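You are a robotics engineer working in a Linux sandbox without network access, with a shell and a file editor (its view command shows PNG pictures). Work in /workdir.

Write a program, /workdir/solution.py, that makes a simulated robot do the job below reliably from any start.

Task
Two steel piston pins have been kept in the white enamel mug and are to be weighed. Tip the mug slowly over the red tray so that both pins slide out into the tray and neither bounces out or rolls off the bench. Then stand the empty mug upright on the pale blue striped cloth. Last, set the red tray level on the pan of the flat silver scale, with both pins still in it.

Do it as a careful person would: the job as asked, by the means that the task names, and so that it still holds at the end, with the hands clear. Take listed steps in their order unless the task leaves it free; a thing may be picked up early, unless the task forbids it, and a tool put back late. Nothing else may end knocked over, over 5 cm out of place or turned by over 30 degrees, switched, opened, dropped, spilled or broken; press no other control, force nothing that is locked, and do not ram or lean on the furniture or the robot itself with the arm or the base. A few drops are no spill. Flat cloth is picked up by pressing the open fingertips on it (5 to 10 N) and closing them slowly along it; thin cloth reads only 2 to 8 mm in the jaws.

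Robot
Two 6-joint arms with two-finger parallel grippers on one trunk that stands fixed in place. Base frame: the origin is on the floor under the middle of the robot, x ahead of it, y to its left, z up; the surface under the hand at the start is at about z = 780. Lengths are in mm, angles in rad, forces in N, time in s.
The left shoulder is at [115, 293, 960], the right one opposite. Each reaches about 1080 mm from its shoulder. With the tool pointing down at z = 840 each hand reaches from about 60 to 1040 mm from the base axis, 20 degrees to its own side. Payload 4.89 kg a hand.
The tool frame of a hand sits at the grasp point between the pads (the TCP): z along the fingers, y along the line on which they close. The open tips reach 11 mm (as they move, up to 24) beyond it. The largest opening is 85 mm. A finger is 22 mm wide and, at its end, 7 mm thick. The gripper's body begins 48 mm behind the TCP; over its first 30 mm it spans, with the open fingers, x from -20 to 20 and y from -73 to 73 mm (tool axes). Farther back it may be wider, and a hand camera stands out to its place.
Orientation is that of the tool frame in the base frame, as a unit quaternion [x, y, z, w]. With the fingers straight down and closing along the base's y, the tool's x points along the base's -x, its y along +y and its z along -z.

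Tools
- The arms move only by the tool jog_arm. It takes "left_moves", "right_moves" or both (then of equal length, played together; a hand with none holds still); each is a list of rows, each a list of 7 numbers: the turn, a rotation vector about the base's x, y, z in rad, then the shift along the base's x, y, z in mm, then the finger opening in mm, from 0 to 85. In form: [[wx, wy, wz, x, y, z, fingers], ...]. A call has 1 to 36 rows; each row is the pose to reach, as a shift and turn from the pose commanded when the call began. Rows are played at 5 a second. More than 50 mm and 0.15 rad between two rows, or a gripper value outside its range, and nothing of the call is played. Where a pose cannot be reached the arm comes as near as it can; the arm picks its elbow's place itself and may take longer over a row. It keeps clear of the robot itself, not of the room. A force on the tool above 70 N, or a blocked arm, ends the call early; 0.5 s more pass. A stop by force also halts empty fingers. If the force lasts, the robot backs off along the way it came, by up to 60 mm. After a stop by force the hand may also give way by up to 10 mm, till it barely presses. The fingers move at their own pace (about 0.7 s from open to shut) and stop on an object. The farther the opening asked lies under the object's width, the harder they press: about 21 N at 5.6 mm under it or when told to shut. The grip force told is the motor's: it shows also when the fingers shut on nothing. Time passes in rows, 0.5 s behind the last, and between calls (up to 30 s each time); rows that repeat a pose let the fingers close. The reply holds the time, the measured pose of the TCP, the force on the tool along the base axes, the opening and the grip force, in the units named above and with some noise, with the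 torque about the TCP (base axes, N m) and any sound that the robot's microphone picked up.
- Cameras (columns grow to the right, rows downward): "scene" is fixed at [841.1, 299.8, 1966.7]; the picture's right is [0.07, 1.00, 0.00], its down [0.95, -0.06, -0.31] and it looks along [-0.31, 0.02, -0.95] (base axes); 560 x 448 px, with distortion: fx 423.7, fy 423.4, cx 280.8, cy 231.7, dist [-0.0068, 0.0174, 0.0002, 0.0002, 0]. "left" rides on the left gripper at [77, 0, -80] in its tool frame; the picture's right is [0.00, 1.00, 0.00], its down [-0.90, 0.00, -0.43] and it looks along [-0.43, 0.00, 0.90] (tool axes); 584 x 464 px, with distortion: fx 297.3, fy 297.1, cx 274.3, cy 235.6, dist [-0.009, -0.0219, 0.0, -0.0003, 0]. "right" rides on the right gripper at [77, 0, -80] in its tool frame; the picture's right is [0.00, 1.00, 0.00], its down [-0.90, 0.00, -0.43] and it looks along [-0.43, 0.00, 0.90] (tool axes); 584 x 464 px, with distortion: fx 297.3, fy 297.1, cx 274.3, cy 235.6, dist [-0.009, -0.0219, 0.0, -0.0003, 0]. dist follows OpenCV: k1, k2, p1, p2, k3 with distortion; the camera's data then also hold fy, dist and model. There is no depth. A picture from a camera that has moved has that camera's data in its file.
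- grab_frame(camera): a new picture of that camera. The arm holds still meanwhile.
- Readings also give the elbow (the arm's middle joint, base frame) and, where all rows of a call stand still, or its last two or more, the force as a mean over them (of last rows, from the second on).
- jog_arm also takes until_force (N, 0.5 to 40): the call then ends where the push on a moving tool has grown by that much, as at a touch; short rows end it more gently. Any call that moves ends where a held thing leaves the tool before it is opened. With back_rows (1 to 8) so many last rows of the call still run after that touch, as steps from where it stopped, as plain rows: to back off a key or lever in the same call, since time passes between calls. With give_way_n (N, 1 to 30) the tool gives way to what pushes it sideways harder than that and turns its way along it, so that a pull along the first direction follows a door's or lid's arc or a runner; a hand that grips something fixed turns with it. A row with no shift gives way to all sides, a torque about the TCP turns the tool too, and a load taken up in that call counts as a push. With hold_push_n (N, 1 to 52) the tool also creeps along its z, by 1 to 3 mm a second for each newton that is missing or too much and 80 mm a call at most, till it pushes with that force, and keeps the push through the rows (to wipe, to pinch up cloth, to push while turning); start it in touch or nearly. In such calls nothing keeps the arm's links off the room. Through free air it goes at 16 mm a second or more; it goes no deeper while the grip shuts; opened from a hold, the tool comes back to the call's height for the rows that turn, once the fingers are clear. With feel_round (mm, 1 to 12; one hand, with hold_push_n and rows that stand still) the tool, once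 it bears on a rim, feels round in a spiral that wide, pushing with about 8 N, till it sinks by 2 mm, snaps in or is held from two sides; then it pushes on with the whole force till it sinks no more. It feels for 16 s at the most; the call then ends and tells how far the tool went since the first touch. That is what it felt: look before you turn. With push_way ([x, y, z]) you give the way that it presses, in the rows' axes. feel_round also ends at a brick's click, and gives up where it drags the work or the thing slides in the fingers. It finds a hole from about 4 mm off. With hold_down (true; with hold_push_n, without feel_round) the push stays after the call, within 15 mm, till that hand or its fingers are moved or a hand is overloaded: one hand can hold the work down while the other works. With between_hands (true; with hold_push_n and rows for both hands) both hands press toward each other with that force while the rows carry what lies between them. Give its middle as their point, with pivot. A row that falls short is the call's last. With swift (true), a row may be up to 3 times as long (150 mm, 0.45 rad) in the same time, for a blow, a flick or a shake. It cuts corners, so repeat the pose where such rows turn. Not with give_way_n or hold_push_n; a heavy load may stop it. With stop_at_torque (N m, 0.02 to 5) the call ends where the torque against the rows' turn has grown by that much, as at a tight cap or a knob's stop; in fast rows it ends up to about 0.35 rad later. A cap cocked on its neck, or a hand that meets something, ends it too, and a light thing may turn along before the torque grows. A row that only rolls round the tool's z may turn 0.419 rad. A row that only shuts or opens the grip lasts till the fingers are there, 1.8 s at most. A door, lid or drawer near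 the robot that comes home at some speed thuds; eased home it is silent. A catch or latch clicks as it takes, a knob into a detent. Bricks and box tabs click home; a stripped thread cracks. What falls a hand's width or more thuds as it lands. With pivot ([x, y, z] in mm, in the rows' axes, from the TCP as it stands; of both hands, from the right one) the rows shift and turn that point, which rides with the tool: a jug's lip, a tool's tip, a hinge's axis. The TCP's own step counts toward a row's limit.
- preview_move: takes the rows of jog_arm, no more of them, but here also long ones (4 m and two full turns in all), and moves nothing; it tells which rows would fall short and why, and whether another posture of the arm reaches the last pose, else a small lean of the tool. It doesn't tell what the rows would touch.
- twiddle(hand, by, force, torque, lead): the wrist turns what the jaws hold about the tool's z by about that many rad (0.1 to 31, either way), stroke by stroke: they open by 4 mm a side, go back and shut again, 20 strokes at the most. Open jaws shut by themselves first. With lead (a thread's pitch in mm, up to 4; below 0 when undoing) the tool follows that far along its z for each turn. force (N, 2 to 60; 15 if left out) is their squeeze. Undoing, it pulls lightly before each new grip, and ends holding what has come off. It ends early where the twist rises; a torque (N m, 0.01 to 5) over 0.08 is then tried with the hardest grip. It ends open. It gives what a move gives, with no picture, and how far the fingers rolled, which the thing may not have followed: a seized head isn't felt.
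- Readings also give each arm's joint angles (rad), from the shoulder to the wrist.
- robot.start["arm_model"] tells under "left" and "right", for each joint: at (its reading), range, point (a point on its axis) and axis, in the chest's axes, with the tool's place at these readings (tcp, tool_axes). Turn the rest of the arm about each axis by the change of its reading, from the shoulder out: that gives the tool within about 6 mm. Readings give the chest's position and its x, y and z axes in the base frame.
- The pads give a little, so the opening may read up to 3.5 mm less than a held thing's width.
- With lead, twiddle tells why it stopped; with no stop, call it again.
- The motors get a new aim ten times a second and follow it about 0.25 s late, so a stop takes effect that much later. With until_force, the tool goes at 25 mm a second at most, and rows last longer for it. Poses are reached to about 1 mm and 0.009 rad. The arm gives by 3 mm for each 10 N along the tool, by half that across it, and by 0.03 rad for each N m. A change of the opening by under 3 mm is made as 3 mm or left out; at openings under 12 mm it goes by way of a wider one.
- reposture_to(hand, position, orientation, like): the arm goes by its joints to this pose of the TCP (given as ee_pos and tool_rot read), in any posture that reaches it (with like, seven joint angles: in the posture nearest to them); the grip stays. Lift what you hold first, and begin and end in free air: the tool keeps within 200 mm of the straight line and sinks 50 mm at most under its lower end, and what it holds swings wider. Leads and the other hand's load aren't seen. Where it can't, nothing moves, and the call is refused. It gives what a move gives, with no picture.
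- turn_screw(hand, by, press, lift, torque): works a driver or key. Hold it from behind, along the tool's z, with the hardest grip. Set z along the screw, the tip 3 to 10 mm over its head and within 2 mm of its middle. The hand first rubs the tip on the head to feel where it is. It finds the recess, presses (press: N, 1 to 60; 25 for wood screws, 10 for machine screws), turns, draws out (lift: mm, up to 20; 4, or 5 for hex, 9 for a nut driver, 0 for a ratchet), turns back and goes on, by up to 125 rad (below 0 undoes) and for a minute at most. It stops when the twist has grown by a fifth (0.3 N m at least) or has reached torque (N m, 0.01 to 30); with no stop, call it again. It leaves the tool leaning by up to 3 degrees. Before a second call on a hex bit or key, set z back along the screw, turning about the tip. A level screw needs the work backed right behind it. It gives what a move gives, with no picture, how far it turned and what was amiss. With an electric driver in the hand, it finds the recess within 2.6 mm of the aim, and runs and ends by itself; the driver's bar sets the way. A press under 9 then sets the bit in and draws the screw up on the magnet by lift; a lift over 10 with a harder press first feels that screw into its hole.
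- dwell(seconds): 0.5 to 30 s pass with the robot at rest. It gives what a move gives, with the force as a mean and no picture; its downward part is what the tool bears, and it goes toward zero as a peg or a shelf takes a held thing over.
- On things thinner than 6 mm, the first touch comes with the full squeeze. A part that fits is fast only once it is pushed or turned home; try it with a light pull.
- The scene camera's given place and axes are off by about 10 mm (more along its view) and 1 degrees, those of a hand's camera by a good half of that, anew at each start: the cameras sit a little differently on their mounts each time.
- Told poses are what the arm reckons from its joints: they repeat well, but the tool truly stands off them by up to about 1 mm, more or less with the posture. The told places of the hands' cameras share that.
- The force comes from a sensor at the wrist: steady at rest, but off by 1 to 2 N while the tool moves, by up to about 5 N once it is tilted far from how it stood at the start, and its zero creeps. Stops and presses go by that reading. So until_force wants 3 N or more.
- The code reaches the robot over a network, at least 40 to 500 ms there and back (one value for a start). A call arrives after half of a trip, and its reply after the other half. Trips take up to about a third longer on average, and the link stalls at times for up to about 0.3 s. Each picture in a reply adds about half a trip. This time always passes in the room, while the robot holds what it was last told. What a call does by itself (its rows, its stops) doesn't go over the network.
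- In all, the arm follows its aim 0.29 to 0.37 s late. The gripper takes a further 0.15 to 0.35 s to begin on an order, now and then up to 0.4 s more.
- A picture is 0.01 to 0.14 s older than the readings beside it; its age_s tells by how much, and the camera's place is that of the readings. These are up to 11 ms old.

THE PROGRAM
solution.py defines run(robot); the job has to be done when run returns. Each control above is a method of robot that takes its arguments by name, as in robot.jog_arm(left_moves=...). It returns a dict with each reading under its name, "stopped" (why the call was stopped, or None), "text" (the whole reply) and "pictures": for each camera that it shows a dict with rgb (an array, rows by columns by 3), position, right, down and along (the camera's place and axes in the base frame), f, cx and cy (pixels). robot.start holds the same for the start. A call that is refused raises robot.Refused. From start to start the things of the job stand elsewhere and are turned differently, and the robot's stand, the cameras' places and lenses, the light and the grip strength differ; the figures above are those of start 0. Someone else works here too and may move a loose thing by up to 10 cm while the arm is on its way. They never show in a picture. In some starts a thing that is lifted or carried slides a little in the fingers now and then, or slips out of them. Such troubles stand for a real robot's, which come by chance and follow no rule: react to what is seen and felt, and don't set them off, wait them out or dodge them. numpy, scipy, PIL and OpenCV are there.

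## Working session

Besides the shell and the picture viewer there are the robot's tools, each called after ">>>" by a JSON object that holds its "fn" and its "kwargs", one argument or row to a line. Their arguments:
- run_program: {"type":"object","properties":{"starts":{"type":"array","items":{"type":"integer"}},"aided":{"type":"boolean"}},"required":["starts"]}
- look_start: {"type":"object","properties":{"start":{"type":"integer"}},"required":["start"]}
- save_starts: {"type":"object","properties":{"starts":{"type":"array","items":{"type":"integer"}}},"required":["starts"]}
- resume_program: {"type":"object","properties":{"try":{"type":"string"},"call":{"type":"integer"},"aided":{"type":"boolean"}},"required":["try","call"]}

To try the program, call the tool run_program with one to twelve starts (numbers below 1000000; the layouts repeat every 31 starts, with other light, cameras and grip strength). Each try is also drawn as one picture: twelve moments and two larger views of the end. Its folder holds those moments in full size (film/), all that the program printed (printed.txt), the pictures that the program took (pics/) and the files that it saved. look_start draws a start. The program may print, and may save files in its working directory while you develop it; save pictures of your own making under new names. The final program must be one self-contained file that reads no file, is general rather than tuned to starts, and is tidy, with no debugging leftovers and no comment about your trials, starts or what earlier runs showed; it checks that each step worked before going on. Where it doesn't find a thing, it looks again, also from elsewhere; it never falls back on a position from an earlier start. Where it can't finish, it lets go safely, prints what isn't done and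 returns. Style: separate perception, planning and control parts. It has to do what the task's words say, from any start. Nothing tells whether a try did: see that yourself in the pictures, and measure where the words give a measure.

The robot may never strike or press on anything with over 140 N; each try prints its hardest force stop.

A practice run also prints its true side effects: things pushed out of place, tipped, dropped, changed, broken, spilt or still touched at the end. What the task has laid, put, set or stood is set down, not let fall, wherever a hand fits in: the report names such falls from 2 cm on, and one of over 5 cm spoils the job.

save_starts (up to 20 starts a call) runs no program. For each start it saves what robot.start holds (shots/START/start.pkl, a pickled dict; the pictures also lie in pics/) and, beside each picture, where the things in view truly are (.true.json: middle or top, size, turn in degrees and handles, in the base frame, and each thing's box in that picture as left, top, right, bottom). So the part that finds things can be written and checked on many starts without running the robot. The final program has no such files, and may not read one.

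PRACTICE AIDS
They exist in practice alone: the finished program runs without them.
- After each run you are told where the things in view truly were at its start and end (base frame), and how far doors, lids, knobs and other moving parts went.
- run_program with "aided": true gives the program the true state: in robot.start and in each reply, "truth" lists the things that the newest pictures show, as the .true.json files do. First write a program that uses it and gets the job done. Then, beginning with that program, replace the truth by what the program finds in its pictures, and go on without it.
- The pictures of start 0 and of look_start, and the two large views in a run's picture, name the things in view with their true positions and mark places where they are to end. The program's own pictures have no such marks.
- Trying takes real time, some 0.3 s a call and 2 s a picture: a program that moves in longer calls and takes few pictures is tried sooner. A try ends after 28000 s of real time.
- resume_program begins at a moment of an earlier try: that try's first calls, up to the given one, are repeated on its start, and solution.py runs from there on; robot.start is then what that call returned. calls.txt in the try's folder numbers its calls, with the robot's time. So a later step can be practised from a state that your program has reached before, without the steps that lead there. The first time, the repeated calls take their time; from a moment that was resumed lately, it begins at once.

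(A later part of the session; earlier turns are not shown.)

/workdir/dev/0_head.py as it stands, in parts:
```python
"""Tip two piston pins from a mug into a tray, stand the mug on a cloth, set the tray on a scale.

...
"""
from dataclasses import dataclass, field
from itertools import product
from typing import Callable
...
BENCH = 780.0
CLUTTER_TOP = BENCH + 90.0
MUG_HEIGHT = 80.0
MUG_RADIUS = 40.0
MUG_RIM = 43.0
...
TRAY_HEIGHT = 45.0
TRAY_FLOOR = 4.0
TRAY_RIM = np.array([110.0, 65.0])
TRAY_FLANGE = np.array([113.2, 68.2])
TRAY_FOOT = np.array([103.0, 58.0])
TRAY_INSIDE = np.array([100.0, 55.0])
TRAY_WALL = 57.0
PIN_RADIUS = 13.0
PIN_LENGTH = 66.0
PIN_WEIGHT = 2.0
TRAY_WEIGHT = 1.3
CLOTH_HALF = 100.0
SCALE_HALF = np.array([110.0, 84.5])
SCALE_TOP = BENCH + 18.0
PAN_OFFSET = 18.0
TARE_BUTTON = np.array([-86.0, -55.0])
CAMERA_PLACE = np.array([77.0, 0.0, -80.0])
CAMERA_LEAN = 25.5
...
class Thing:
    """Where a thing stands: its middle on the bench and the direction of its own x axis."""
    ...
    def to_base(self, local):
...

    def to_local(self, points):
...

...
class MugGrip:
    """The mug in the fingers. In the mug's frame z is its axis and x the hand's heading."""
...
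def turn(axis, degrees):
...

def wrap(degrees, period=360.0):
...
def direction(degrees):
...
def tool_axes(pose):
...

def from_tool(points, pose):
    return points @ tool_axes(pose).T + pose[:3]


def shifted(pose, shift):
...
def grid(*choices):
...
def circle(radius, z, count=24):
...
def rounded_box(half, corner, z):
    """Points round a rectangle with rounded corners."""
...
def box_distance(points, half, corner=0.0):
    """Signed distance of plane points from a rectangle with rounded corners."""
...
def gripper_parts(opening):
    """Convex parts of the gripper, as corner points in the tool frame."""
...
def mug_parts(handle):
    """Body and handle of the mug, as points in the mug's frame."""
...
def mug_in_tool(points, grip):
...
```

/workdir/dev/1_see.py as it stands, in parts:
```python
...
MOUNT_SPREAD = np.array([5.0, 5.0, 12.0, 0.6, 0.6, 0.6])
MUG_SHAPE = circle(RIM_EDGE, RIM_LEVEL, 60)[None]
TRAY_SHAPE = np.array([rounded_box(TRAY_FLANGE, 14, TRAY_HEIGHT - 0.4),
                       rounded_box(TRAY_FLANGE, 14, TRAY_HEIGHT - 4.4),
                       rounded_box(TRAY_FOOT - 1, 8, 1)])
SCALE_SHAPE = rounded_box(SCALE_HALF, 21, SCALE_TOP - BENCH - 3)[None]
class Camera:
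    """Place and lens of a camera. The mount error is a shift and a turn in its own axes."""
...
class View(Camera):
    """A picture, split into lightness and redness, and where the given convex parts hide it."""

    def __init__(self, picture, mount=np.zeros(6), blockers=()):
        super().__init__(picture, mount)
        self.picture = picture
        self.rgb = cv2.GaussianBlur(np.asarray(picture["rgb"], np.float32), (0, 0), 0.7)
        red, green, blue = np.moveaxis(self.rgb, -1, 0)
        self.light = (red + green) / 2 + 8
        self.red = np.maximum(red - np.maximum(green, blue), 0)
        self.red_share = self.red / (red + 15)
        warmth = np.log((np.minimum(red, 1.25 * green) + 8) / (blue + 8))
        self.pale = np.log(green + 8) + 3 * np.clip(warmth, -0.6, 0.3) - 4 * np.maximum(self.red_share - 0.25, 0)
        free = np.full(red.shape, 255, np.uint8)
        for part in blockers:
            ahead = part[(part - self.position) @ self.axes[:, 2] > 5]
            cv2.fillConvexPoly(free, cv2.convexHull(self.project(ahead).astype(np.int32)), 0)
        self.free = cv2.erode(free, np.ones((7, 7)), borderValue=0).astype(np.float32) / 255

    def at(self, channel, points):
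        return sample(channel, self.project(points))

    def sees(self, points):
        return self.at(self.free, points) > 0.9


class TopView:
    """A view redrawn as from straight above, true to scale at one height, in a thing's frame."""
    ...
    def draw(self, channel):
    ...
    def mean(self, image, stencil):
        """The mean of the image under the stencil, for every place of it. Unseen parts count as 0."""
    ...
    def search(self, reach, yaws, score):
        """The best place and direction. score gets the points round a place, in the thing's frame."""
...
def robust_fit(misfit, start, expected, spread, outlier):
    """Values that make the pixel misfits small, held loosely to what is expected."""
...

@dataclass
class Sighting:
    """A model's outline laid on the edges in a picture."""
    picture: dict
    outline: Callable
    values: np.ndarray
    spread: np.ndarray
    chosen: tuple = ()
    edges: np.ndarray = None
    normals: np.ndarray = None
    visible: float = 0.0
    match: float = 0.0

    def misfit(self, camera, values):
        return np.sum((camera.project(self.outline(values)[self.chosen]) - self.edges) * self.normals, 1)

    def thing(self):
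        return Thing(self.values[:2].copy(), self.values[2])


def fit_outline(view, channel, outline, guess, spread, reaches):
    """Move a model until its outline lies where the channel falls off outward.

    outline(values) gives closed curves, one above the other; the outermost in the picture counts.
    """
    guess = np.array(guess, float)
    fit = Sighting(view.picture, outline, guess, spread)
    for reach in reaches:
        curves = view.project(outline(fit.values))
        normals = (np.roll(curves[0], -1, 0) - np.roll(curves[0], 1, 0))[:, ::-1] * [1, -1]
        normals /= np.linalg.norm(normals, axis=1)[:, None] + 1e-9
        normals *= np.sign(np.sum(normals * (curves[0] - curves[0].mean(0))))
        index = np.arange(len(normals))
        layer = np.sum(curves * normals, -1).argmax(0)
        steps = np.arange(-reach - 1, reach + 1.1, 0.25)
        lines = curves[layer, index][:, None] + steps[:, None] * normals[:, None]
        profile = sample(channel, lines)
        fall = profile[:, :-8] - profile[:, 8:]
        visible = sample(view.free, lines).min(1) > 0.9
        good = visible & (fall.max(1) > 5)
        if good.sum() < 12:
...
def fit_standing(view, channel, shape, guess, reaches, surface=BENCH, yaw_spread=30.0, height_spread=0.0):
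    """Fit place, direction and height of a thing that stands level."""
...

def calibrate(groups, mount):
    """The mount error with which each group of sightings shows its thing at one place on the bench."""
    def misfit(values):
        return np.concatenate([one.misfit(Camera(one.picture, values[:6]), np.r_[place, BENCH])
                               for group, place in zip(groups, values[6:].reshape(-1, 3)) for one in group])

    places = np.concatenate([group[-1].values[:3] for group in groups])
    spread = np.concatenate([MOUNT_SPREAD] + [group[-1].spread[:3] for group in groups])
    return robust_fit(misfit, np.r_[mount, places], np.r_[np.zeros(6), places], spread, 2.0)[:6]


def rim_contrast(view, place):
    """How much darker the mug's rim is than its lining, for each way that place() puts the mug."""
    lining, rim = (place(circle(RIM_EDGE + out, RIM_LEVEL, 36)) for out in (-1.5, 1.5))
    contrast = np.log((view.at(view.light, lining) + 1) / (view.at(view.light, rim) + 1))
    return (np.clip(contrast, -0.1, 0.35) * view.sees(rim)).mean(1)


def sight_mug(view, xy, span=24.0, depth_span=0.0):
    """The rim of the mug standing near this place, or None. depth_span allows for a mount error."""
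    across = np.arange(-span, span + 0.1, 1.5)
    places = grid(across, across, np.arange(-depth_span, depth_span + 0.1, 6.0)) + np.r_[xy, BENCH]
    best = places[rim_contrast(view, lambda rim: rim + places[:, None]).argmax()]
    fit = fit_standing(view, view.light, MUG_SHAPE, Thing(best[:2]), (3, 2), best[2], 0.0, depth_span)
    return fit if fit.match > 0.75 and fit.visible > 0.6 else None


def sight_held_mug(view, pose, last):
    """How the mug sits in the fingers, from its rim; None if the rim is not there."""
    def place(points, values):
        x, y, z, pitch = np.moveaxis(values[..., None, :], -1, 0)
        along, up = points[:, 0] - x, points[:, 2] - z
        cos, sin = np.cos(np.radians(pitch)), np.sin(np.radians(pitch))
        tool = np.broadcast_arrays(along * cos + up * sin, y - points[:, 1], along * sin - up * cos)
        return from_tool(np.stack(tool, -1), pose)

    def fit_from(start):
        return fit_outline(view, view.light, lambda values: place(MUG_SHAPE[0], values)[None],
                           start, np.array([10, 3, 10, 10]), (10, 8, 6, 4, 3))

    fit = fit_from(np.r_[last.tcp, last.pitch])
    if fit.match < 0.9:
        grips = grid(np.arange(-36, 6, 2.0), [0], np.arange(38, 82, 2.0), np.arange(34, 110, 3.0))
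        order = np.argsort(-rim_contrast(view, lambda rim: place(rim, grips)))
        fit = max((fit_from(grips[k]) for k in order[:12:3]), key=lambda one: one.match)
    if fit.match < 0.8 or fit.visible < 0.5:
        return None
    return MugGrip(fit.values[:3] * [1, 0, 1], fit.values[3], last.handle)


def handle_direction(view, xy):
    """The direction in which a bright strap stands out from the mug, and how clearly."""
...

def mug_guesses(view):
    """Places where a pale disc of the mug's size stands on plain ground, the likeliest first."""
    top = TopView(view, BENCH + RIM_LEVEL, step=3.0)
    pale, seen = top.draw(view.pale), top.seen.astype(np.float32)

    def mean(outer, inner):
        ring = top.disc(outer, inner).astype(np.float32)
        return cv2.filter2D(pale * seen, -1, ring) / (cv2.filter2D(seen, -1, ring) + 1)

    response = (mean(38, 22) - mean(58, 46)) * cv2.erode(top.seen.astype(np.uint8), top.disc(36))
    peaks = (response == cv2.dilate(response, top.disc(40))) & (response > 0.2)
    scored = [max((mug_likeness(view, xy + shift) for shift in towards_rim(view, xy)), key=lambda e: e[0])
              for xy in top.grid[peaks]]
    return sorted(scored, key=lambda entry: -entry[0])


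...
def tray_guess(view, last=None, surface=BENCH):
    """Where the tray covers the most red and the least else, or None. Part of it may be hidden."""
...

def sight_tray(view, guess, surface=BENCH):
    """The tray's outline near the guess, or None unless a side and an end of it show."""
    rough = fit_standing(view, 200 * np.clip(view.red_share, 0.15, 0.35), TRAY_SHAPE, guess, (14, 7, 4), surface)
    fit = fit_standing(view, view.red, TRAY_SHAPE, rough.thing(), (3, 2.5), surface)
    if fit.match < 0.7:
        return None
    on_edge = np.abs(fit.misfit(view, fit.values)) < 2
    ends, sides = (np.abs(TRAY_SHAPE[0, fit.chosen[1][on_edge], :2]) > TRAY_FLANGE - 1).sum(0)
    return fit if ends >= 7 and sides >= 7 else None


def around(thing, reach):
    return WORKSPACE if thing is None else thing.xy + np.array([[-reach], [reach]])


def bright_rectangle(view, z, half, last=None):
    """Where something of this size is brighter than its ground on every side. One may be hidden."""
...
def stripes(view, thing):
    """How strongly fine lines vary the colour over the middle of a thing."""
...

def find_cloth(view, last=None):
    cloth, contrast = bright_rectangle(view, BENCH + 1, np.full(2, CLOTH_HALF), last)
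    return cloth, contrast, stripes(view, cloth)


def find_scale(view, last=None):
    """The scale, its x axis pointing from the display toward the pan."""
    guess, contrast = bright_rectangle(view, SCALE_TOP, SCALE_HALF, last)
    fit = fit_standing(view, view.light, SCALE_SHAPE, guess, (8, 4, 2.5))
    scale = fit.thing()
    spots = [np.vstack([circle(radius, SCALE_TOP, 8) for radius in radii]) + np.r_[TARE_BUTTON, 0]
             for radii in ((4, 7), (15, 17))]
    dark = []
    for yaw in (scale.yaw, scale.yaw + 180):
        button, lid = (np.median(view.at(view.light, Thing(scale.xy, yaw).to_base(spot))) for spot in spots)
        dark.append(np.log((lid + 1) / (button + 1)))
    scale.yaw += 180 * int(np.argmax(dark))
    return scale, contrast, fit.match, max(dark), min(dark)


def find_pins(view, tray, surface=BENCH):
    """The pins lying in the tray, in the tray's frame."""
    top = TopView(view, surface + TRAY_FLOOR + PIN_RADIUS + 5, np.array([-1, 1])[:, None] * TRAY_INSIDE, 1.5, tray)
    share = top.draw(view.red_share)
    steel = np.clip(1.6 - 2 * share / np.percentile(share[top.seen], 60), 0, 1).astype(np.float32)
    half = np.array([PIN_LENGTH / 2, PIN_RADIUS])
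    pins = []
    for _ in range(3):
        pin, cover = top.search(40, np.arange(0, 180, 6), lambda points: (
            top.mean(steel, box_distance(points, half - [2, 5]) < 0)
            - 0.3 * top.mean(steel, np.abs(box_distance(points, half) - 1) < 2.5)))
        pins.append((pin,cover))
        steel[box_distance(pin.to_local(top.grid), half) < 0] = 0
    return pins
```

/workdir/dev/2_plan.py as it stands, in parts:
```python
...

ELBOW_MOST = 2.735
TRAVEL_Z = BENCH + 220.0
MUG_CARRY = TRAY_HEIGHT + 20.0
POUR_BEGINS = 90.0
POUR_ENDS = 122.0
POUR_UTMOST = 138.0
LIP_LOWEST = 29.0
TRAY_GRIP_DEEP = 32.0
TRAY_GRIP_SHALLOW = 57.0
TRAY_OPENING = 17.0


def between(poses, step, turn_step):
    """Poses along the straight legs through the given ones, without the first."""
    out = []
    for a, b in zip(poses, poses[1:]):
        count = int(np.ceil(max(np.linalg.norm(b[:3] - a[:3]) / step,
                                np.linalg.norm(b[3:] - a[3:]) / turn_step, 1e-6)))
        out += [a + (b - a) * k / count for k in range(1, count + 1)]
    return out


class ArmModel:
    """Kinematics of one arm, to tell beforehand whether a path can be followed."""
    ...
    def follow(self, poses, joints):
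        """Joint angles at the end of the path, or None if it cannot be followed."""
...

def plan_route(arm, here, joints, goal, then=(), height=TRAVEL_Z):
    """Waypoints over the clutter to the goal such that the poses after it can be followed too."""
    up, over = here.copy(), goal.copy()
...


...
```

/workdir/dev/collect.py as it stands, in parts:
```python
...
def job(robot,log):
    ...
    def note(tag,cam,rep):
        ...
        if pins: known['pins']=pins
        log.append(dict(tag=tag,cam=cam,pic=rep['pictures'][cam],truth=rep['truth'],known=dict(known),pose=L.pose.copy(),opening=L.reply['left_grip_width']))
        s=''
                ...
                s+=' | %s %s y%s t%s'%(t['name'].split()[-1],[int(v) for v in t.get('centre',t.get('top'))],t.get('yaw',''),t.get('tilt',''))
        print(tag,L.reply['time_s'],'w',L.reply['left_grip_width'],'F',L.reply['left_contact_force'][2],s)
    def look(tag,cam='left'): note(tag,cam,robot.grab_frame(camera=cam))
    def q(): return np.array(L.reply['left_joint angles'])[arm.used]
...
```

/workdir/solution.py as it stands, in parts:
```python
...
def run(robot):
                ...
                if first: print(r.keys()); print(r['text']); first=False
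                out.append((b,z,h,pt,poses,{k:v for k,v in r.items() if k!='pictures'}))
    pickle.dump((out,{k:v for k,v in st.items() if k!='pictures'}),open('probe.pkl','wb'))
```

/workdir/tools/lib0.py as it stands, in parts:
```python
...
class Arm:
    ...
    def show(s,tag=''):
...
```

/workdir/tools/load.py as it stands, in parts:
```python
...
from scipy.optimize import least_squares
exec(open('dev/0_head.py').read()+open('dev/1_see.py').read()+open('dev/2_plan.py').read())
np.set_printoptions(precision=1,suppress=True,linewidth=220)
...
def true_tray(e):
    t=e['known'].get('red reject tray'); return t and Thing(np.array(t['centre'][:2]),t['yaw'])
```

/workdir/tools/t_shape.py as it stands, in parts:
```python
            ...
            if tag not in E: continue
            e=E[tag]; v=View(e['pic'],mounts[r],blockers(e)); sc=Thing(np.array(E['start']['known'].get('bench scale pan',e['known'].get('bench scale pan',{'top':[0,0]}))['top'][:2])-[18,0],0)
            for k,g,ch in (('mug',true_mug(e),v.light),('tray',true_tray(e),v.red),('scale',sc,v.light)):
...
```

```bash
cd /workdir && ls runs runs/008* | head -60; cat tools/t_rest.py; cat tools/t_cal.py; cat tools/t_held.py; cat tools/dump.py; cat tools/feas.py
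```

```text
runs:
002_start0
003_start0
004_start0
005_start0
006_start0
007_start0
008_start1
008_start12
008_start15
008_start2
008_start3
008_start6
009_start0

runs/008_start1:
calls.txt
film
film.png
log.pkl
pics
printed.txt
solution.py

runs/008_start12:
calls.txt
film
film.png
log.pkl
pics
printed.txt
solution.py

runs/008_start15:
calls.txt
film
film.png
log.pkl
pics
printed.txt
solution.py

runs/008_start2:
calls.txt
film
film.png
log.pkl
pics
printed.txt
solution.py

runs/008_start3:
calls.txt
film
film.png
log.pkl
pics
printed.txt
solution.py

exec(open('tools/load.py').read())
ref=pickle.load(open('tools/mounts.pkl','rb'))
for e in [e for e in logs() if e['tag'] in ('over','lifted2','cloth','released')]:
    mug=[from_tool(mug_in_tool(p,nominal_grip(68,0)),e['pose']) for p in mug_parts(0)] if e['tag'] in('lifted2','cloth') else []
    v=View(e['pic'],ref.get(e['run'],np.zeros(6)) if e['cam']=='left' else np.zeros(6),blockers(e)+mug); k=e['known']; t0=time.time()
    s='%s %s %s '%(e['run'],e['tag'],e['cam'][0]); tt=true_tray(e)
    t=tray_guess(v) if e['tag']=='over' else None
    if t and tt:
        f=sight_tray(v,t); s+='T %.0f/%.0f %s'%(t.distance(tt),wrap(t.yaw-tt.yaw,180),f and '%.1f m%.2f'%(f.thing().distance(tt),f.match))
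    c,con,st=find_cloth(v,Thing(np.array(k['cotton rag']['centre'][:2])+[40,-30])); s+=' | C %.0f y%.0f c%.2f s%.3f'%(np.linalg.norm(c.xy-k['cotton rag']['centre'][:2]) if 'cotton rag' in k else -1,c.yaw,con,st)
    print(s,round(time.time()-t0,1))
for e in [e for e in logs() if e['tag'] in ('pins','pretray','flat','final','back')]:
    if e['run'] in ('6','15') and e['tag']!='back': continue
    mug=[from_tool(mug_in_tool(p,nominal_grip(68,0)),e['pose']) for p in mug_parts(0)] if e['tag'] in('back',) else []
    v=View(e['pic'],ref[e['run']],blockers(e)+mug); t=true_tray(e); z=798 if e['tag']=='final' else 780; t0=time.time()
    f=sight_tray(v,Thing(t.xy+[5,5],t.yaw+2),z)
    print(e['run'],e['tag'],f and (f.values[:3]-np.r_[t.xy,t.yaw],round(f.match,2)),[(p.xy,p.yaw,round(c,2)) for p,c in find_pins(v,t,z)],t.to_local([p['centre'] for p in e['known']['pins']]).ravel(),round(time.time()-t0,1))
exec(open('tools/load.py').read())
runs={}
for e in logs(): runs.setdefault(e['run'],{})[e['tag']]=e
ref=pickle.load(open('tools/mounts.pkl','rb'))
def fit(e,mount,k):
    v=View(e['pic'],mount,blockers(e))
    if k=='tray': return fit_standing(v,v.red,TRAY_SHAPE,true_tray(e),(12,5,2.5)).values[:3]
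    return fit_standing(v,v.light,MUG_SHAPE,true_mug(e),(8,4,2),BENCH,0).values[:2]
for seq in (('mugtop','cal1'),('cal1','mugtop','over'),('cal1','mugtop','over','pregrasp')):
  print(seq)
  for r,E in runs.items():
    mount=np.zeros(6); G=[]; m=true_mug(E['start'])
    g=Thing(m.xy+[6,-5]); ms=[]
    for tag in seq:
        e=E[tag]; v=View(e['pic'],mount,blockers(e))
        f=sight_mug(v,g.xy,24,0 if G else 30)
        G.append(f); mount=calibrate([G],mount); ms.append(float(round(f.match,2)))
        v=View(e['pic'],mount,blockers(e)); g=fit_standing(v,v.light,MUG_SHAPE,f.thing(),(6,2),BENCH,0).thing()
    print(r,ms,(mount-ref[r])[:3],((mount-ref[r])[3:]*10).round(),'pregrasp',fit(E['pregrasp'],mount,'mug')-fit(E['pregrasp'],ref[r],'mug'),'tray',fit(E['tray'],mount,'tray')-fit(E['tray'],ref[r],'tray'))
exec(open('tools/load.py').read())
ref=pickle.load(open('tools/mounts.pkl','rb'))
_f=fit_outline
def fit_outline(*a):
    global last; last=_f(*a); return last
o={}
for e in logs():
    if e['tag'] in ('ingrasp','gripped','lifted2','arrive','turned','t98','tend','tup','back','upright','cloth','set','released'):
        v=View(e['pic'],ref[e['run']]); t=time.time(); g=sight_held_mug(v,e['pose'],nominal_grip(68,0)); t=time.time()-t
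        m=e['known']['enamel mug']; s='%s(%.2f)'%(e['tag'][:4],last.match)
        if g:
            c=from_tool(mug_in_tool(np.array([[15.3,0,40]]),g),e['pose'])[0]
            s+=' %.0f,%.0f,%.0f e%.0f/%.0f'%(g.tcp[0],g.tcp[2],g.pitch,np.linalg.norm(c-m['centre']),abs(g.pitch-e['pose'][4])-m['tilt'])
        o.setdefault(e['run'],[]).append(s)
for r in o: print(r,' | '.join(o[r]))
print(t)
import pickle,sys,cv2,glob,numpy as np
# dump.py out cols scale tag[,tag] runglob...
out,cols,sc,tags=sys.argv[1],int(sys.argv[2]),float(sys.argv[3]),sys.argv[4].split(',')
ims=[]
for d in sys.argv[5:]:
    for e in pickle.load(open(d+'/log.pkl','rb')):
        if e['tag'] in tags:
            i=cv2.resize(e['pic']['rgb'][...,::-1].copy(),None,fx=sc,fy=sc,interpolation=cv2.INTER_AREA if sc<1 else cv2.INTER_CUBIC)
            cv2.putText(i,d.split('_')[-1]+' '+e['tag'],(3,12),0,0.45,(0,255,255),1); ims.append(i)
h=max(i.shape[0] for i in ims);w=max(i.shape[1] for i in ims)
M=np.zeros(((len(ims)+cols-1)//cols*h,cols*w,3),np.uint8)
for k,i in enumerate(ims): M[k//cols*h:k//cols*h+i.shape[0],k%cols*w:k%cols*w+i.shape[1]]=i
cv2.imwrite(out,M)
import pickle,re,sys,time
exec(open('dev/0_head.py').read()+open('dev/2_plan.py').read())
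np.set_printoptions(precision=2,suppress=True,linewidth=200)
st=pickle.load(open('shots/0/start.pkl','rb'))
arm=ArmModel(st,'left')
q0=np.array(st['left_joint angles'])[arm.used]; p0=np.r_[st['left_ee_pos'],180,0,0]
for mxy in ((340,240),(340,390),(390,340),(290,300),(260,340),(440,300)):
    mug=Thing(np.array(mxy,float),-90); far=Thing(np.array([400,800.]))
    for grip,pose in mug_grasps(arm,mug,far):
        r=plan_route(arm,p0,q0,backed_off(pose,80),then=[pose],height=BENCH+170)
        if r: break
    else: print(mxy,'none'); continue
    q=arm.follow([p0,*r,pose],q0); print(mxy,grip.pitch,grip.handle,q)
    c=standing_pose(grip,mug.xy+[23,-242],pose[3]); print('  cloth',[ (h,arm.follow([pose,shifted(pose,Z*80),standing_pose(grip,mug.xy+[23,-242],h,80),standing_pose(grip,mug.xy+[23,-242],h)],q)) for h in (270,255,240)])
mug=Thing(np.array([340,340.]),-90)
grip,pose=next(mug_grasps(arm,mug,far)); r=plan_route(arm,p0,q0,backed_off(pose,80),then=[pose],height=BENCH+170)
here=shifted(pose,Z*80); q=arm.follow([p0,*r,pose,here],q0)
for xy in ((300,500),(356,488),(300,560),(420,520),(330,650),(440,650),(300,820),(450,800)):
    o=[];t=time.time()
    for yaw in range(0,180,15):
        p=plan_pour(arm,grip,Thing(np.array(xy,float),yaw),here,q)
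        o.append('   --   ' if p is None else '%3d/%3d '%(wrap(p.heading-yaw,180),p.heading))
    print(xy,''.join(o),round((time.time()-t)/12,1))
```

View /workdir/start0/pics/000_scene.png

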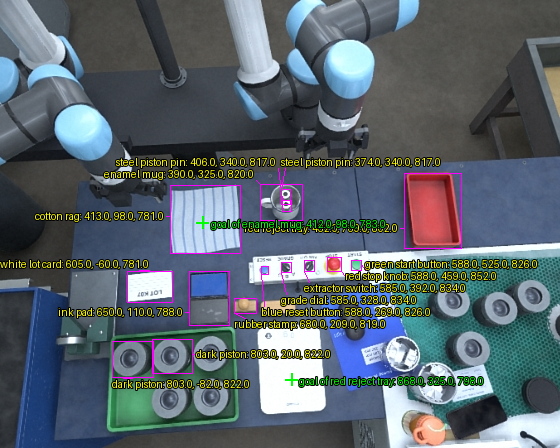

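```bash
cd /workdir && python3 tools/dump.py view/a.png 5 0.55 over,cal1,mugtop,pregrasp,gripped,lifted2,arrive,turned,t98,tend,back,upright,cloth,set,released,pins,pretray,tilt1,traylift2,overscale,onscale,final runs/008_start1 && cut -c1-230 runs/008_start1/printed.txt | tail -45
```

```text
scale 5.1 w 85.2 F -0.6  | mug [390, 375, 820] y-90.0 t0 | tray [460, 682, 802] y-98.0 t0 | pin [374, 390, 817] y-90.0 t0 | pin [406, 390, 817] y-90.0 t0 | rag [413, 148, 781] y t | pan [868, 375, 798] y-90.0 t
tray 9.7 w 85.2 F 0.4  | mug [390, 375, 820] y-90.0 t0 | tray [460, 682, 802] y-98.0 t0 | pin [374, 390, 817] y-90.0 t0 | pin [406, 390, 817] y-90.0 t0 | rag [413, 148, 781] y t | pan [868, 375, 798] y-90.0 t
cal1 13.4 w 85.2 F -0.3  | mug [390, 375, 820] y-90.0 t0 | tray [460, 682, 802] y-98.0 t0 | pin [374, 390, 817] y-90.0 t0 | pin [406, 390, 817] y-90.0 t0 | rag [413, 148, 781] y t | pan [868, 375, 798] y-90.0 t
cal2 18.1 w 85.2 F -0.4  | mug [390, 375, 820] y-90.0 t0 | tray [460, 682, 802] y-98.0 t0 | pin [374, 390, 817] y-90.0 t0 | pin [406, 390, 817] y-90.0 t0 | rag [413, 148, 781] y t | pan [868, 375, 798] y-90.0 t
NO ROUTE [ 344.4  428.7 1036.3  320.    11.5    0. ]
cal3 18.1 w 85.2 F -0.4  | mug [390, 375, 820] y-90.0 t0 | tray [460, 682, 802] y-98.0 t0 | pin [374, 390, 817] y-90.0 t0 | pin [406, 390, 817] y-90.0 t0 | rag [413, 148, 781] y t | pan [868, 375, 798] y-90.0 t
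cal4 22.5 w 85.2 F 2.6  | mug [390, 375, 820] y-90.0 t0 | tray [460, 682, 802] y-98.0 t0 | pin [374, 390, 817] y-90.0 t0 | pin [406, 390, 817] y-90.0 t0 | rag [413, 148, 781] y t | pan [868, 375, 798] y-90.0 t
mugtop 25.2 w 85.2 F 0.5  | mug [390, 375, 820] y-90.0 t0 | tray [460, 682, 802] y-98.0 t0 | pin [374, 390, 817] y-90.0 t0 | pin [406, 390, 817] y-90.0 t0 | rag [413, 148, 781] y t | pan [868, 375, 798] y-90.0 t
grasp MugGrip(tcp=array([-4.6,  0. , 50.9]), pitch=68, handle=0) [390.  395.1 830.9 270.   68.    0. ]
pregrasp 29.4 w 85.2 F 3.6  | mug [390, 375, 820] y-90.0 t0 | tray [460, 682, 802] y-98.0 t0 | pin [374, 390, 817] y-90.0 t0 | pin [406, 390, 817] y-90.0 t0 | rag [413, 148, 781] y t | pan [868, 375, 798] y-90.0 t
ingrasp 33.7 w 85.2 F 3.6  | mug [390, 375, 820] y-90.0 t0 | tray [460, 682, 802] y-98.0 t0 | pin [374, 390, 817] y-90.0 t0 | pin [406, 390, 817] y-90.0 t0 | rag [413, 148, 781] y t | pan [868, 375, 798] y-90.0 t
gripped 36.9 w 80.0 F 3.9  | mug [391, 375, 820] y-89.0 t0 | tray [460, 682, 802] y-98.0 t0 | pin [375, 390, 817] y-89.0 t0 | pin [407, 390, 817] y-89.0 t0 | rag [413, 148, 781] y t | pan [868, 375, 798] y-90.0 t
lifted 39.2 w 80.0 F -2.4  | mug [390, 374, 839] y-89.0 t1 | tray [460, 682, 802] y-98.0 t0 | pin [374, 389, 836] y-89.0 t1 | pin [406, 389, 837] y-89.0 t1 | rag [413, 148, 781] y t | pan [868, 375, 798] y-90.0 t
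lifted2 41.6 w 80.0 F -2.0  | mug [390, 374, 885] y-89.0 t0 | tray [460, 682, 802] y-98.0 t0 | pin [374, 389, 882] y-89.0 t0 | pin [406, 389, 882] y-89.0 t0 | rag [413, 148, 781] y t | pan [868, 375, 798] y-90.0 t
Pour(arrival=np.float64(270.72268209322147), heading=262.0, lip_local=array([-30.,  -0.])) Thing(xy=array([460., 682.]), yaw=-98.0)
arrive 45.7 w 80.0 F -1.7  | mug [461, 665, 885] y-89.0 t1 | tray [460, 682, 802] y-98.0 t0 | pin [444, 680, 882] y-89.0 t1 | pin [476, 681, 883] y-89.0 t1 | rag [413, 148, 781] y t | pan [868, 375, 798] y-90.0 t
turned 50.5 w 80.0 F -5.6  | mug [471, 758, 924] y-95.0 t68 | tray [460, 682, 802] y-98.0 t0 | pin [455, 762, 920] y-103.0 t68 | pin [480, 757, 916] y-48.0 t68 | rag [413, 148, 781] y t | pan [868, 375, 798] y-90.0 t
t98 54.5 w 80.0 F -6.4  | mug [470, 747, 848] y78.0 t98 | tray [460, 682, 802] y-98.0 t0 | pin [454, 753, 846] y101.0 t98 | pin [480, 750, 841] y9.0 t98 | rag [413, 148, 781] y t | pan [868, 375, 798] y-90.0 t
tend 64.4 w 80.0 F -3.7  | mug [467, 732, 852] y80.0 t122 | tray [460, 682, 802] y-98.0 t0 | pin [435, 659, 797] y-13.0 t90 | pin [469, 657, 797] y-4.0 t90 | rag [413, 148, 781] y t | pan [868, 375, 798] y-90.0 t
tup 67.5 w 80.0 F -4.3  | mug [468, 731, 912] y80.0 t122 | tray [460, 682, 802] y-98.0 t0 | pin [435, 659, 797] y-13.0 t90 | pin [469, 657, 797] y-4.0 t90 | rag [413, 148, 781] y t | pan [868, 375, 798] y-90.0 t
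back 70.8 w 80.0 F -1.9  | mug [471, 758, 925] y-96.0 t68 | tray [460, 682, 802] y-98.0 t0 | pin [435, 659, 797] y-13.0 t90 | pin [469, 657, 797] y-4.0 t90 | rag [413, 148, 781] y t | pan [868, 375, 798] y-90.0 t
upright 74.7 w 80.0 F 2.5  | mug [461, 666, 885] y-89.0 t1 | tray [460, 682, 802] y-98.0 t0 | pin [435, 659, 797] y-13.0 t90 | pin [469, 657, 797] y-4.0 t90 | rag [413, 148, 781] y t | pan [868, 375, 798] y-90.0 t
cloth reach [-0.3  0.4  2.5  2.4  0.5  1. ]
cloth 79.3 w 80.0 F 2.0  | mug [411, 243, 924] y-89.0 t0 | tray [460, 682, 802] y-98.0 t0 | pin [435, 659, 797] y-13.0 t90 | pin [469, 657, 797] y-4.0 t90 | rag [413, 148, 781] y t | pan [868, 375, 798] y-90.0 t
STOP 84.9 stopped in row 7 (left hand): the force on the tool changed by as much as was asked; the commanded pose now lies on the row's line, as far along as the tool got w 80.0
set 84.9 w 80.0 F 4.1  | mug [414, 131, 821] y-89.0 t0 | tray [460, 682, 802] y-98.0 t0 | pin [435, 659, 797] y-13.0 t90 | pin [469, 657, 797] y-4.0 t90 | rag [413, 148, 781] y t | pan [868, 375, 798] y-90.0 t
released 89.2 w 85.2 F 3.2  | mug [414, 132, 821] y-89.0 t0 | tray [460, 682, 802] y-98.0 t0 | pin [435, 659, 797] y-13.0 t90 | pin [469, 657, 797] y-4.0 t90 | rag [413, 148, 781] y t | pan [868, 375, 798] y-90.0 t
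NO ROUTE [ 909.5  375.  1004.3  180.    11.5    0. ]
scale2 89.2 w 85.2 F 3.2  | mug [414, 132, 821] y-89.0 t0 | tray [460, 682, 802] y-98.0 t0 | pin [435, 659, 797] y-13.0 t90 | pin [469, 657, 797] y-4.0 t90 | rag [413, 148, 781] y t | pan [868, 375, 798] y-90.0 t
pins 94.9 w 85.2 F 0.9  | mug [414, 132, 821] y-89.0 t0 | tray [460, 682, 802] y-98.0 t0 | pin [435, 659, 797] y-13.0 t90 | pin [469, 657, 797] y-4.0 t90 | rag [413, 148, 781] y t | pan [868, 375, 798] y-90.0 t
pins [[ 26.3 -21.6]
 [ 23.5  12.4]] [-5.0, 4.0]
pretray 98.4 w 16.8 F 0.2  | mug [414, 132, 821] y-89.0 t0 | tray [460, 682, 802] y-98.0 t0 | pin [435, 659, 797] y-13.0 t90 | pin [469, 657, 797] y-4.0 t90 | rag [413, 148, 781] y t | pan [868, 375, 798] y-90.0 t
tilt1 107.4 w 4.0 F -1.3  | mug [414, 132, 821] y-89.0 t0 | tray [452, 683, 808] y-98.0 t5 | pin [401, 666, 798] y-8.0 t90 | pin [427, 661, 801] y172.0 t90 | rag [413, 148, 781] y t | pan [868, 375, 798] y-90.0 t
flat 111.8 w 16.8 F 0.3  | mug [414, 132, 821] y-89.0 t0 | tray [454, 683, 802] y-98.0 t0 | pin [403, 666, 797] y-8.0 t90 | pin [428, 661, 797] y172.0 t90 | rag [413, 148, 781] y t | pan [868, 375, 798] y-90.0 t
pins [[ 23.8 -54.2]
 [ 25.2 -28.8]] [0.0, 0.0]
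traylift 120.3 w 4.0 F -5.6  | mug [414, 132, 821] y-89.0 t0 | tray [453, 683, 819] y-98.0 t5 | pin [403, 666, 809] y-8.0 t90 | pin [429, 661, 811] y172.0 t90 | rag [413, 148, 781] y t | pan [868, 375, 798] y-90.0 t
traylift2 123.5 w 4.0 F -5.5  | mug [414, 132, 821] y-89.0 t0 | tray [453, 684, 914] y-98.0 t4 | pin [402, 667, 905] y-9.0 t90 | pin [428, 662, 907] y172.0 t90 | rag [413, 148, 781] y t | pan [868, 375, 798] y-90.0 t
place 262.0 270.0 [-0.1  1.1  0.7  1.8  1.6  1.5]
overscale 131.3 w 4.0 F -5.5  | mug [414, 132, 821] y-89.0 t0 | tray [861, 375, 914] y-90.0 t4 | pin [814, 351, 906] y0.0 t90 | pin [839, 349, 907] y-180.0 t90 | rag [413, 148, 781] y t | pan [868, 375, 798] y-90.0 t
STOP 137.0 stopped in row 8 (left hand): the force on the tool changed by as much as was asked; the commanded pose now lies on the row's line, as far along as the tool got w 4.0
onscale 137.0 w 4.0 F -3.8  | mug [414, 132, 821] y-89.0 t0 | tray [862, 374, 821] y-90.0 t0 | pin [814, 351, 815] y0.0 t90 | pin [840, 349, 815] y180.0 t90 | rag [413, 148, 781] y t | pan [868, 375, 798] y-90.0 t
final 143.8 w 85.2 F 0.7  | mug [414, 132, 821] y-89.0 t0 | tray [862, 374, 820] y-90.0 t0 | pin [814, 351, 815] y0.0 t90 | pin [840, 349, 815] y180.0 t90 | rag [413, 148, 781] y t | pan [868, 375, 798] y-90.0 t
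finalscene 143.8 w 85.2 F 0.7  | mug [414, 132, 821] y-89.0 t0 | tray [862, 374, 820] y-90.0 t0 | pin [814, 351, 815] y0.0 t90 | pin [840, 349, 815] y180.0 t90 | rag [413, 148, 781] y t | pan [868, 375, 798] y-90.0 t
```

View /workdir/view/a.png

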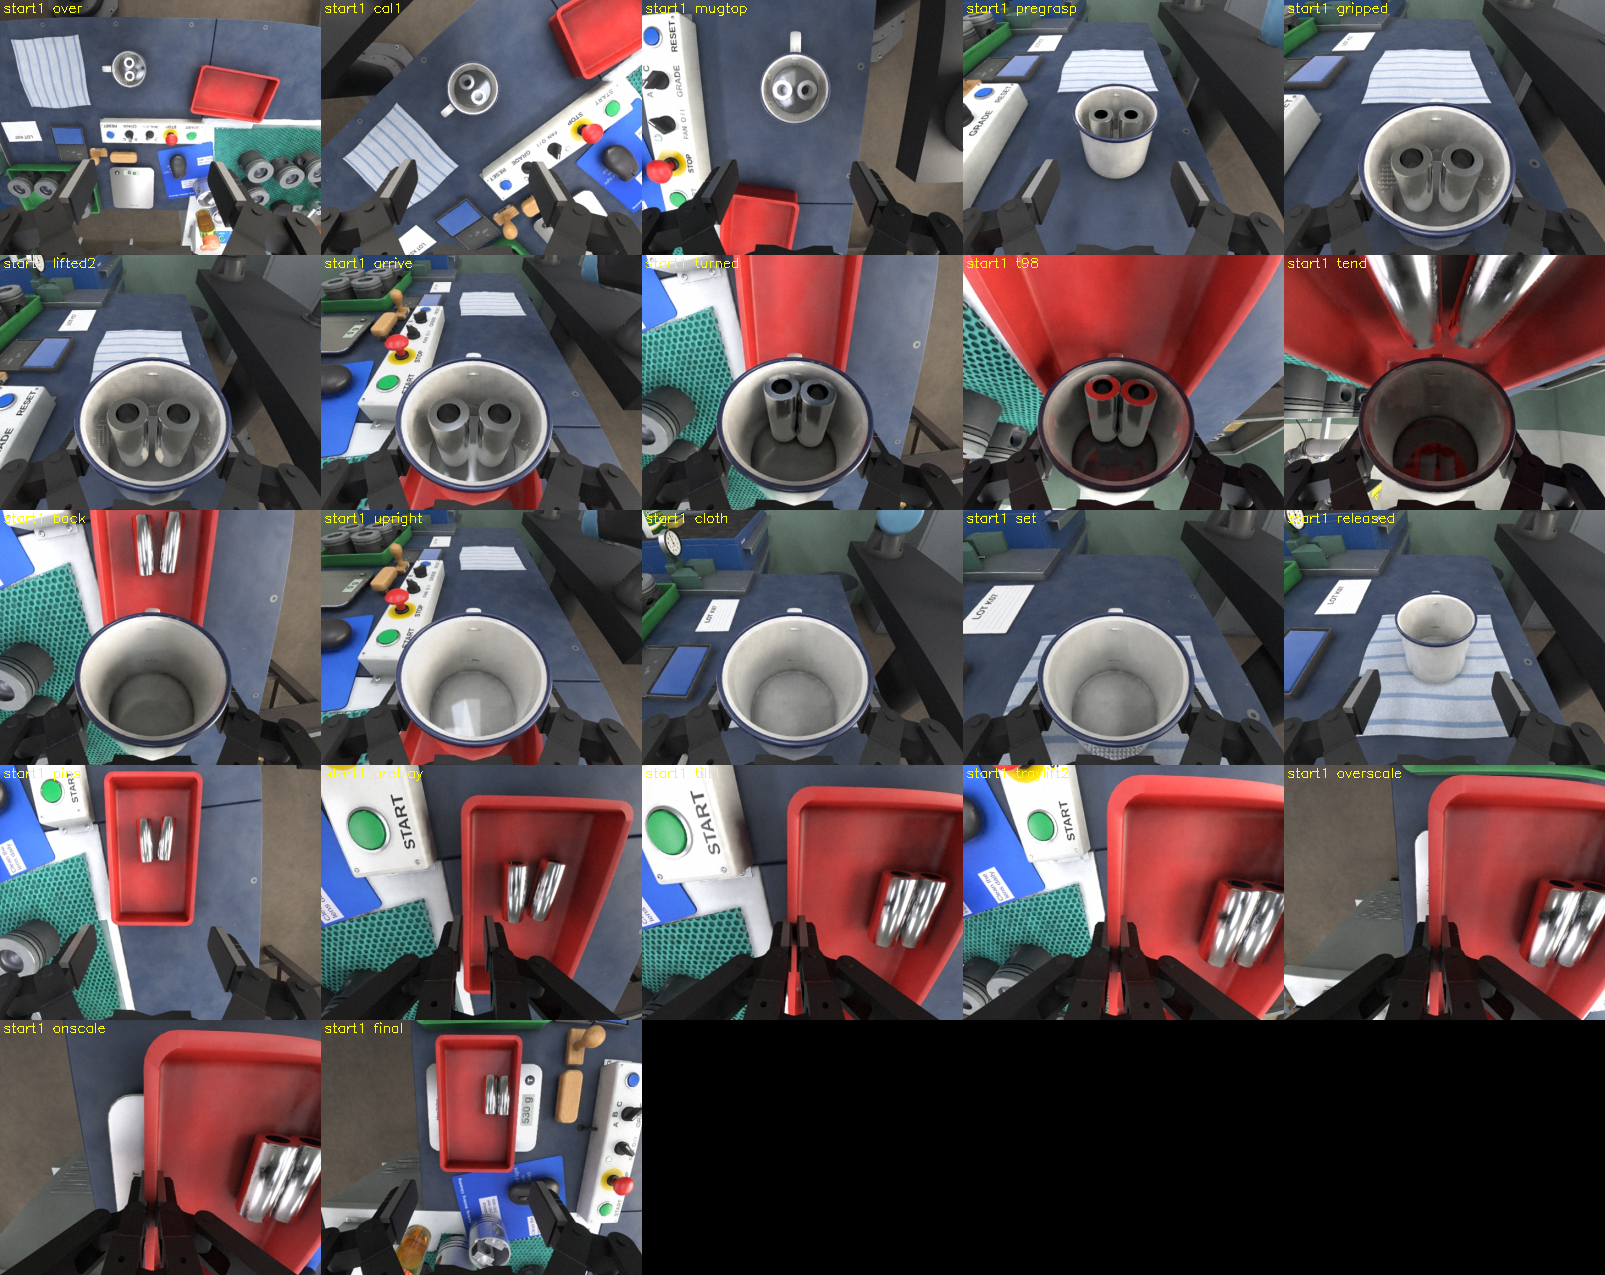

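```bash
cd /workdir && cp -r dev dev_old && python3 - <<'EOF'
import re
p='dev/0_head.py'; s=open(p).read()
s=s.replace("from dataclasses import dataclass, field","from dataclasses import dataclass, replace")
s=s.replace('''def from_tool(points, pose):''','''def pose_of(position, axes, heading):
    """The pose with these tool axes, its heading within half a turn of the given one."""
    yaw, pitch, roll = Rotation.from_matrix(axes @ np.diag([1.0, -1.0, -1.0])).as_euler("ZYX", degrees=True)
    return np.r_[position, heading + wrap(yaw - heading), -pitch, roll]


def from_tool(points, pose):''')
s+='''

def held_mug_parts(grip, pose):
    return [from_tool(mug_in_tool(part, grip), pose) for part in mug_parts(grip.handle)]


def standing_mug_parts(mug):
    return [mug.to_base(part) + BENCH * Z for part in mug_parts(0)]


def tray_parts(tray, surface, margin):
    return [tray.to_base(np.vstack([rounded_box(TRAY_FLANGE + margin, 14, surface + TRAY_HEIGHT),
                                    rounded_box(TRAY_FOOT + margin, 8, surface)]))]
'''
open(p,'w').write(s)

p='dev/1_see.py'; s=open(p).read()
s=s.replace('''    """A picture, split into lightness and redness, and where the given convex parts hide it."""

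    def __init__(self, picture, mount=np.zeros(6), blockers=()):
        super().__init__(picture, mount)
        self.picture = picture
''','''    """A picture, split into lightness and redness, and where the given convex parts hide it."""

    def __init__(self, picture, mount=None, blockers=()):
        super().__init__(picture, np.zeros(6) if mount is None else mount)
        self.picture = picture
        self.depth_doubt = 30.0 if mount is None else 0.0
''')
s=s.replace('''    def thing(self):
        return Thing(self.values[:2].copy(), self.values[2])
''','''    def thing(self):
        return Thing(self.values[:2].copy(), self.values[2])

    def firmness(self, camera):
        """How many edge points hold the outline in the direction in which it is held least."""
        normals = self.normals[np.abs(self.misfit(camera, self.values)) < 2]
        return np.linalg.eigvalsh(normals.T @ normals)[0]
''')
a=s.index('def calibrate('); b=s.index('def rim_contrast')
s=s[:a]+'''def calibrate(sightings):
    """The mount error with which all sightings show the mug at one place, and the worst misfit."""
    def misfits(values):
        return [one.misfit(Camera(one.picture, values[:6]), np.r_[values[6:], 0, BENCH]) for one in sightings]

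    start = np.r_[np.zeros(6), sightings[-1].values[:2]]
    values = robust_fit(lambda v: np.concatenate(misfits(v)), start, start, np.r_[MOUNT_SPREAD, 50, 50], 2.0)
    return values[:6], max(np.median(np.abs(misfit)) for misfit in misfits(values))


'''+s[b:]
a=s.index('def sight_mug('); b=s.index('def sight_held_mug')
s=s[:a]+'''def sight_mug(view, xy, span=24.0):
    """The rim of the mug standing near this place, or None."""
    across = np.arange(-span, span + 0.1, 1.5)
    depths = np.arange(-view.depth_doubt, view.depth_doubt + 0.1, 6.0)
    places = grid(across, across, depths) + np.r_[xy, BENCH]
    best = places[rim_contrast(view, lambda rim: rim + places[:, None]).argmax()]
    fit = fit_standing(view, view.light, MUG_SHAPE, Thing(best[:2]), (3, 2), best[2], 0.0, view.depth_doubt)
    return fit if fit.match > 0.75 and fit.visible > 0.6 else None


'''+s[b:]
s=s.replace('''def mug_guesses(view):''','''def find_mug(view, last, cloth=None):
    """The upright mug seen from above, or None. On the pale cloth its handle need not show."""
    fit = sight_mug(view, last.xy, 24.0 if view.depth_doubt else 120.0)
    if fit is None:
        return None
    mug = Thing(fit.values[:2], last.yaw)
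    yaw, contrast = handle_direction(view, mug.xy)
    if contrast > 0.3:
        return replace(mug, yaw=yaw)
    return mug if cloth is not None and mug.distance(cloth) < CLOTH_HALF + 70 else None


def mug_guesses(view):''')
s=s.replace('''    return sorted(scored, key=lambda entry: -entry[0])
''','''    return [Thing(xy) for score, xy in sorted(scored, key=lambda entry: -entry[0])[:3] if score > 0.1]
''')
a=s.index('def sight_tray('); b=s.index('def around')
s=s[:a]+'''def sight_tray(view, guess, surface=BENCH):
    """The tray by its outline near the guess, or None unless a side and an end of it show."""
    redness = 200 * np.clip(view.red_share, 0.15, 0.35)
    rough = fit_standing(view, redness, TRAY_SHAPE, guess, (14, 7, 4), surface)
    fit = fit_standing(view, view.red, TRAY_SHAPE, rough.thing(), (3, 2.5), surface)
    return fit.thing() if fit.match > 0.7 and fit.firmness(view) > 6 else None


def find_tray(view, last=None, surface=BENCH):
    guess = tray_guess(view, last, surface)
    return guess and sight_tray(view, guess, surface)


'''+s[b:]
a=s.index('def find_cloth(')
s=s[:a]+'''def find_cloth(view, last=None):
    cloth, contrast = bright_rectangle(view, BENCH + 1, np.full(2, CLOTH_HALF), last)
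    return cloth if contrast > 0.45 and stripes(view, cloth) > 0.007 else None


def sight_scale(view, guess):
    """The scale by its outline near the guess, or None unless a corner of it shows."""
    fit = fit_standing(view, view.light, SCALE_SHAPE, guess, (8, 4, 2.5))
    return fit.thing() if fit.match > 0.62 and fit.firmness(view) > 2.5 else None


def find_scale(view, last=None):
    """The scale, its x axis pointing from the end with the tare button toward the pan; or None."""
    guess, contrast = bright_rectangle(view, SCALE_TOP, SCALE_HALF, last)
    scale = sight_scale(view, guess) if contrast > 0.5 else None
    if scale is None:
        return None

    def button_darkness(turned):
        button, lid = (np.median(view.at(view.light, turned.to_base(
            np.vstack([circle(radius, SCALE_TOP, 8) for radius in radii]) + np.r_[TARE_BUTTON, 0])))
            for radii in ((4, 7), (15, 17)))
        return np.log((lid + 1) / (button + 1))

    scale = max((scale, replace(scale, yaw=scale.yaw + 180)), key=button_darkness)
    return scale if button_darkness(scale) > 0.05 else None


def find_pins(view, tray, surface=BENCH):
    """The pins lying in the tray, in the tray's frame."""
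    top = TopView(view, surface + TRAY_FLOOR + PIN_RADIUS + 5, np.array([-TRAY_INSIDE, TRAY_INSIDE]), 1.5, tray)
    share = top.draw(view.red_share)
    steel = np.clip(1.6 - 2 * share / np.percentile(share[top.seen], 60), 0, 1).astype(np.float32)
    half = np.array([PIN_LENGTH / 2, PIN_RADIUS])
    pins = []
    for _ in range(2):
        pin, cover = top.search(40, np.arange(0, 180, 6), lambda points: (
            top.mean(steel, box_distance(points, half - [2, 5]) < 0)
            - 0.3 * top.mean(steel, np.abs(box_distance(points, half) - 1) < 2.5)))
        if cover > 0.5:
            pins.append(pin)
            steel[box_distance(pin.to_local(top.grid), half) < 0] = 0
    return pins


def clutter_beside(view, tray, side):
    """How uneven the bench looks just outside one long wall of the tray."""
    strip = tray.to_base(grid(np.arange(-70, 71, 7), side * np.arange(86, 130, 4), [BENCH]))
    light = np.log(view.at(view.light, strip) + 1)[view.sees(strip)]
    return float(np.ptp(np.percentile(light, (5, 95)))) if len(light) > 30 else 0.0
'''
open(p,'w').write(s)

p='dev/2_plan.py'; s=open(p).read()
a=s.index('ELBOW_MOST'); b=s.index('def between')
s=s[:a]+'''ELBOW_MOST = 2.735
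TRAVEL_Z = BENCH + 220.0
MUG_CARRY = TRAY_HEIGHT + 40.0
CARRY_PITCH = 68.0
POUR_BEGINS = 95.0
POUR_ENDS = 122.0
POUR_UTMOST = 136.0
LIP_LOWEST = 29.0
TRAY_CARRY = CLUTTER_TOP + 30.0
TRAY_GRIP_DEEP = 32.0
TRAY_GRIP_SHALLOW = 57.0
TRAY_OPENING = 17.0
TRAY_SLOPE = 3.0


'''+s[b:]
a=s.index('def plan_route')
s=s[:a]+'''@dataclass
class Stance:
    """The arm as it stands, from where every plan begins."""
    arm: ArmModel
    pose: np.ndarray
    joints: np.ndarray

    def after(self, poses):
        """The stance at the end of this path, or None if it cannot be followed."""
        joints = self.arm.follow([self.pose, *poses], self.joints)
        return None if joints is None else Stance(self.arm, poses[-1], joints)


def plan_route(stance, goal, then=(), height=TRAVEL_Z):
    """Waypoints over the clutter to the goal such that the poses after it can be followed too."""
    up, over = stance.pose.copy(), goal.copy()
    up[2], over[2] = max(up[2], height), max(over[2], height)
    plumb = np.array([1, 1, 1, 1, 0, 0])
    outside = (up + over) / 2 * plumb
    outside[0] += 120.0
    for via in ([], [up * plumb, over * plumb], [outside]):
        route = [up, *via, over, goal]
        if stance.after([*route, *then]):
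            return route
    return None


def viewpoint(target, heading, distance, slant):
    """Pose from which the hand camera sees the target above the fingers, slant off plumb."""
    pose = np.array([0, 0, 0, heading, slant + CAMERA_LEAN - 14.0, 0], float)
    sight = np.r_[np.sin(np.radians(slant)) * direction(heading), -np.cos(np.radians(slant))]
    pose[:3] = target - distance * sight - tool_axes(pose) @ CAMERA_PLACE
    return pose


def plan_look(stance, target, headings, distance):
    """A route to a view of the target, as nearly plumb and along one of the headings as can be."""
    leeway = product((0, 12, -12, 24), (0, 20, -20, 45, -45, 90, -90))
    for slant, swing in sorted(leeway, key=lambda pair: 2 * abs(pair[0]) + abs(pair[1])):
        choices = [h for heading in headings for h in stance.arm.headings(heading + swing, target)]
        for heading in sorted(choices, key=lambda h: abs(h - stance.pose[3])):
            route = plan_route(stance, viewpoint(target, heading, distance, slant), height=BENCH + 190)
            if route:
                return route
    return None


def nominal_grip(pitch, handle):
    """Round the body, low enough to pass under the rim and short enough to spare the palm."""
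    fingers = tool_axes([0, 0, 0, 0, pitch, 0])[:, 2]
    return MugGrip(np.array([0.0, 0.0, 49.0]) - 5.0 * fingers, pitch, handle)


def mug_pose(grip, point, place, heading, tilt):
    """Tool pose that brings a point of the held mug to a place, the mug tipped forward by tilt."""
    tcp = place + turn(Z, heading) @ turn(Y, tilt) @ (grip.tcp - point)
    return np.r_[tcp, heading, grip.pitch - tilt, 0.0]


def standing_pose(grip, xy, heading, lift=0.0, most_pitch=CARRY_PITCH):
    """Tool pose for the mug over a place. A mug that has swung in the fingers leans on its far edge."""
    edge = np.r_[xy + MUG_RADIUS * direction(heading), BENCH + lift]
    return mug_pose(grip, MUG_RADIUS * X, edge, heading, max(grip.pitch - most_pitch, 0.0))


def backed_off(pose, distance):
    return shifted(pose, -distance * tool_axes(pose)[:, 2])


def hand_points(opening):
    """Points on the outside of the gripper, its camera and its mount, in the tool frame."""
    camera = CAMERA_PLACE + grid((-14, 14), (-22, 0, 22), (-25, 8))
    mount = [circle(radius, z, 12) for radius, z in ((36, -85), (39, -110), (42, -140), (45, -190))]
    return np.vstack(gripper_parts(opening) + mount + [camera])


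def plan_mug_grasp(stance, mug, tray):
    """A grip with the handle pointing away from the palm, and the route to just short of it."""
    for handle, pitch in product((0, 18, -18, 36, -36, 52, -52), (68, 62, 56)):
        grip = nominal_grip(pitch, handle)
        for heading in stance.arm.headings(mug.yaw - handle, mug.xy):
            pose = standing_pose(grip, mug.xy, heading)
            swept = np.vstack([from_tool(hand_points(85), backed_off(pose, k)) for k in (0, 15, 30, 45)])
            near_tray = box_distance(tray.to_local(swept), TRAY_RIM) < 12
            if np.any(near_tray & (swept[:, 2] < BENCH + TRAY_HEIGHT + 5)):
                continue
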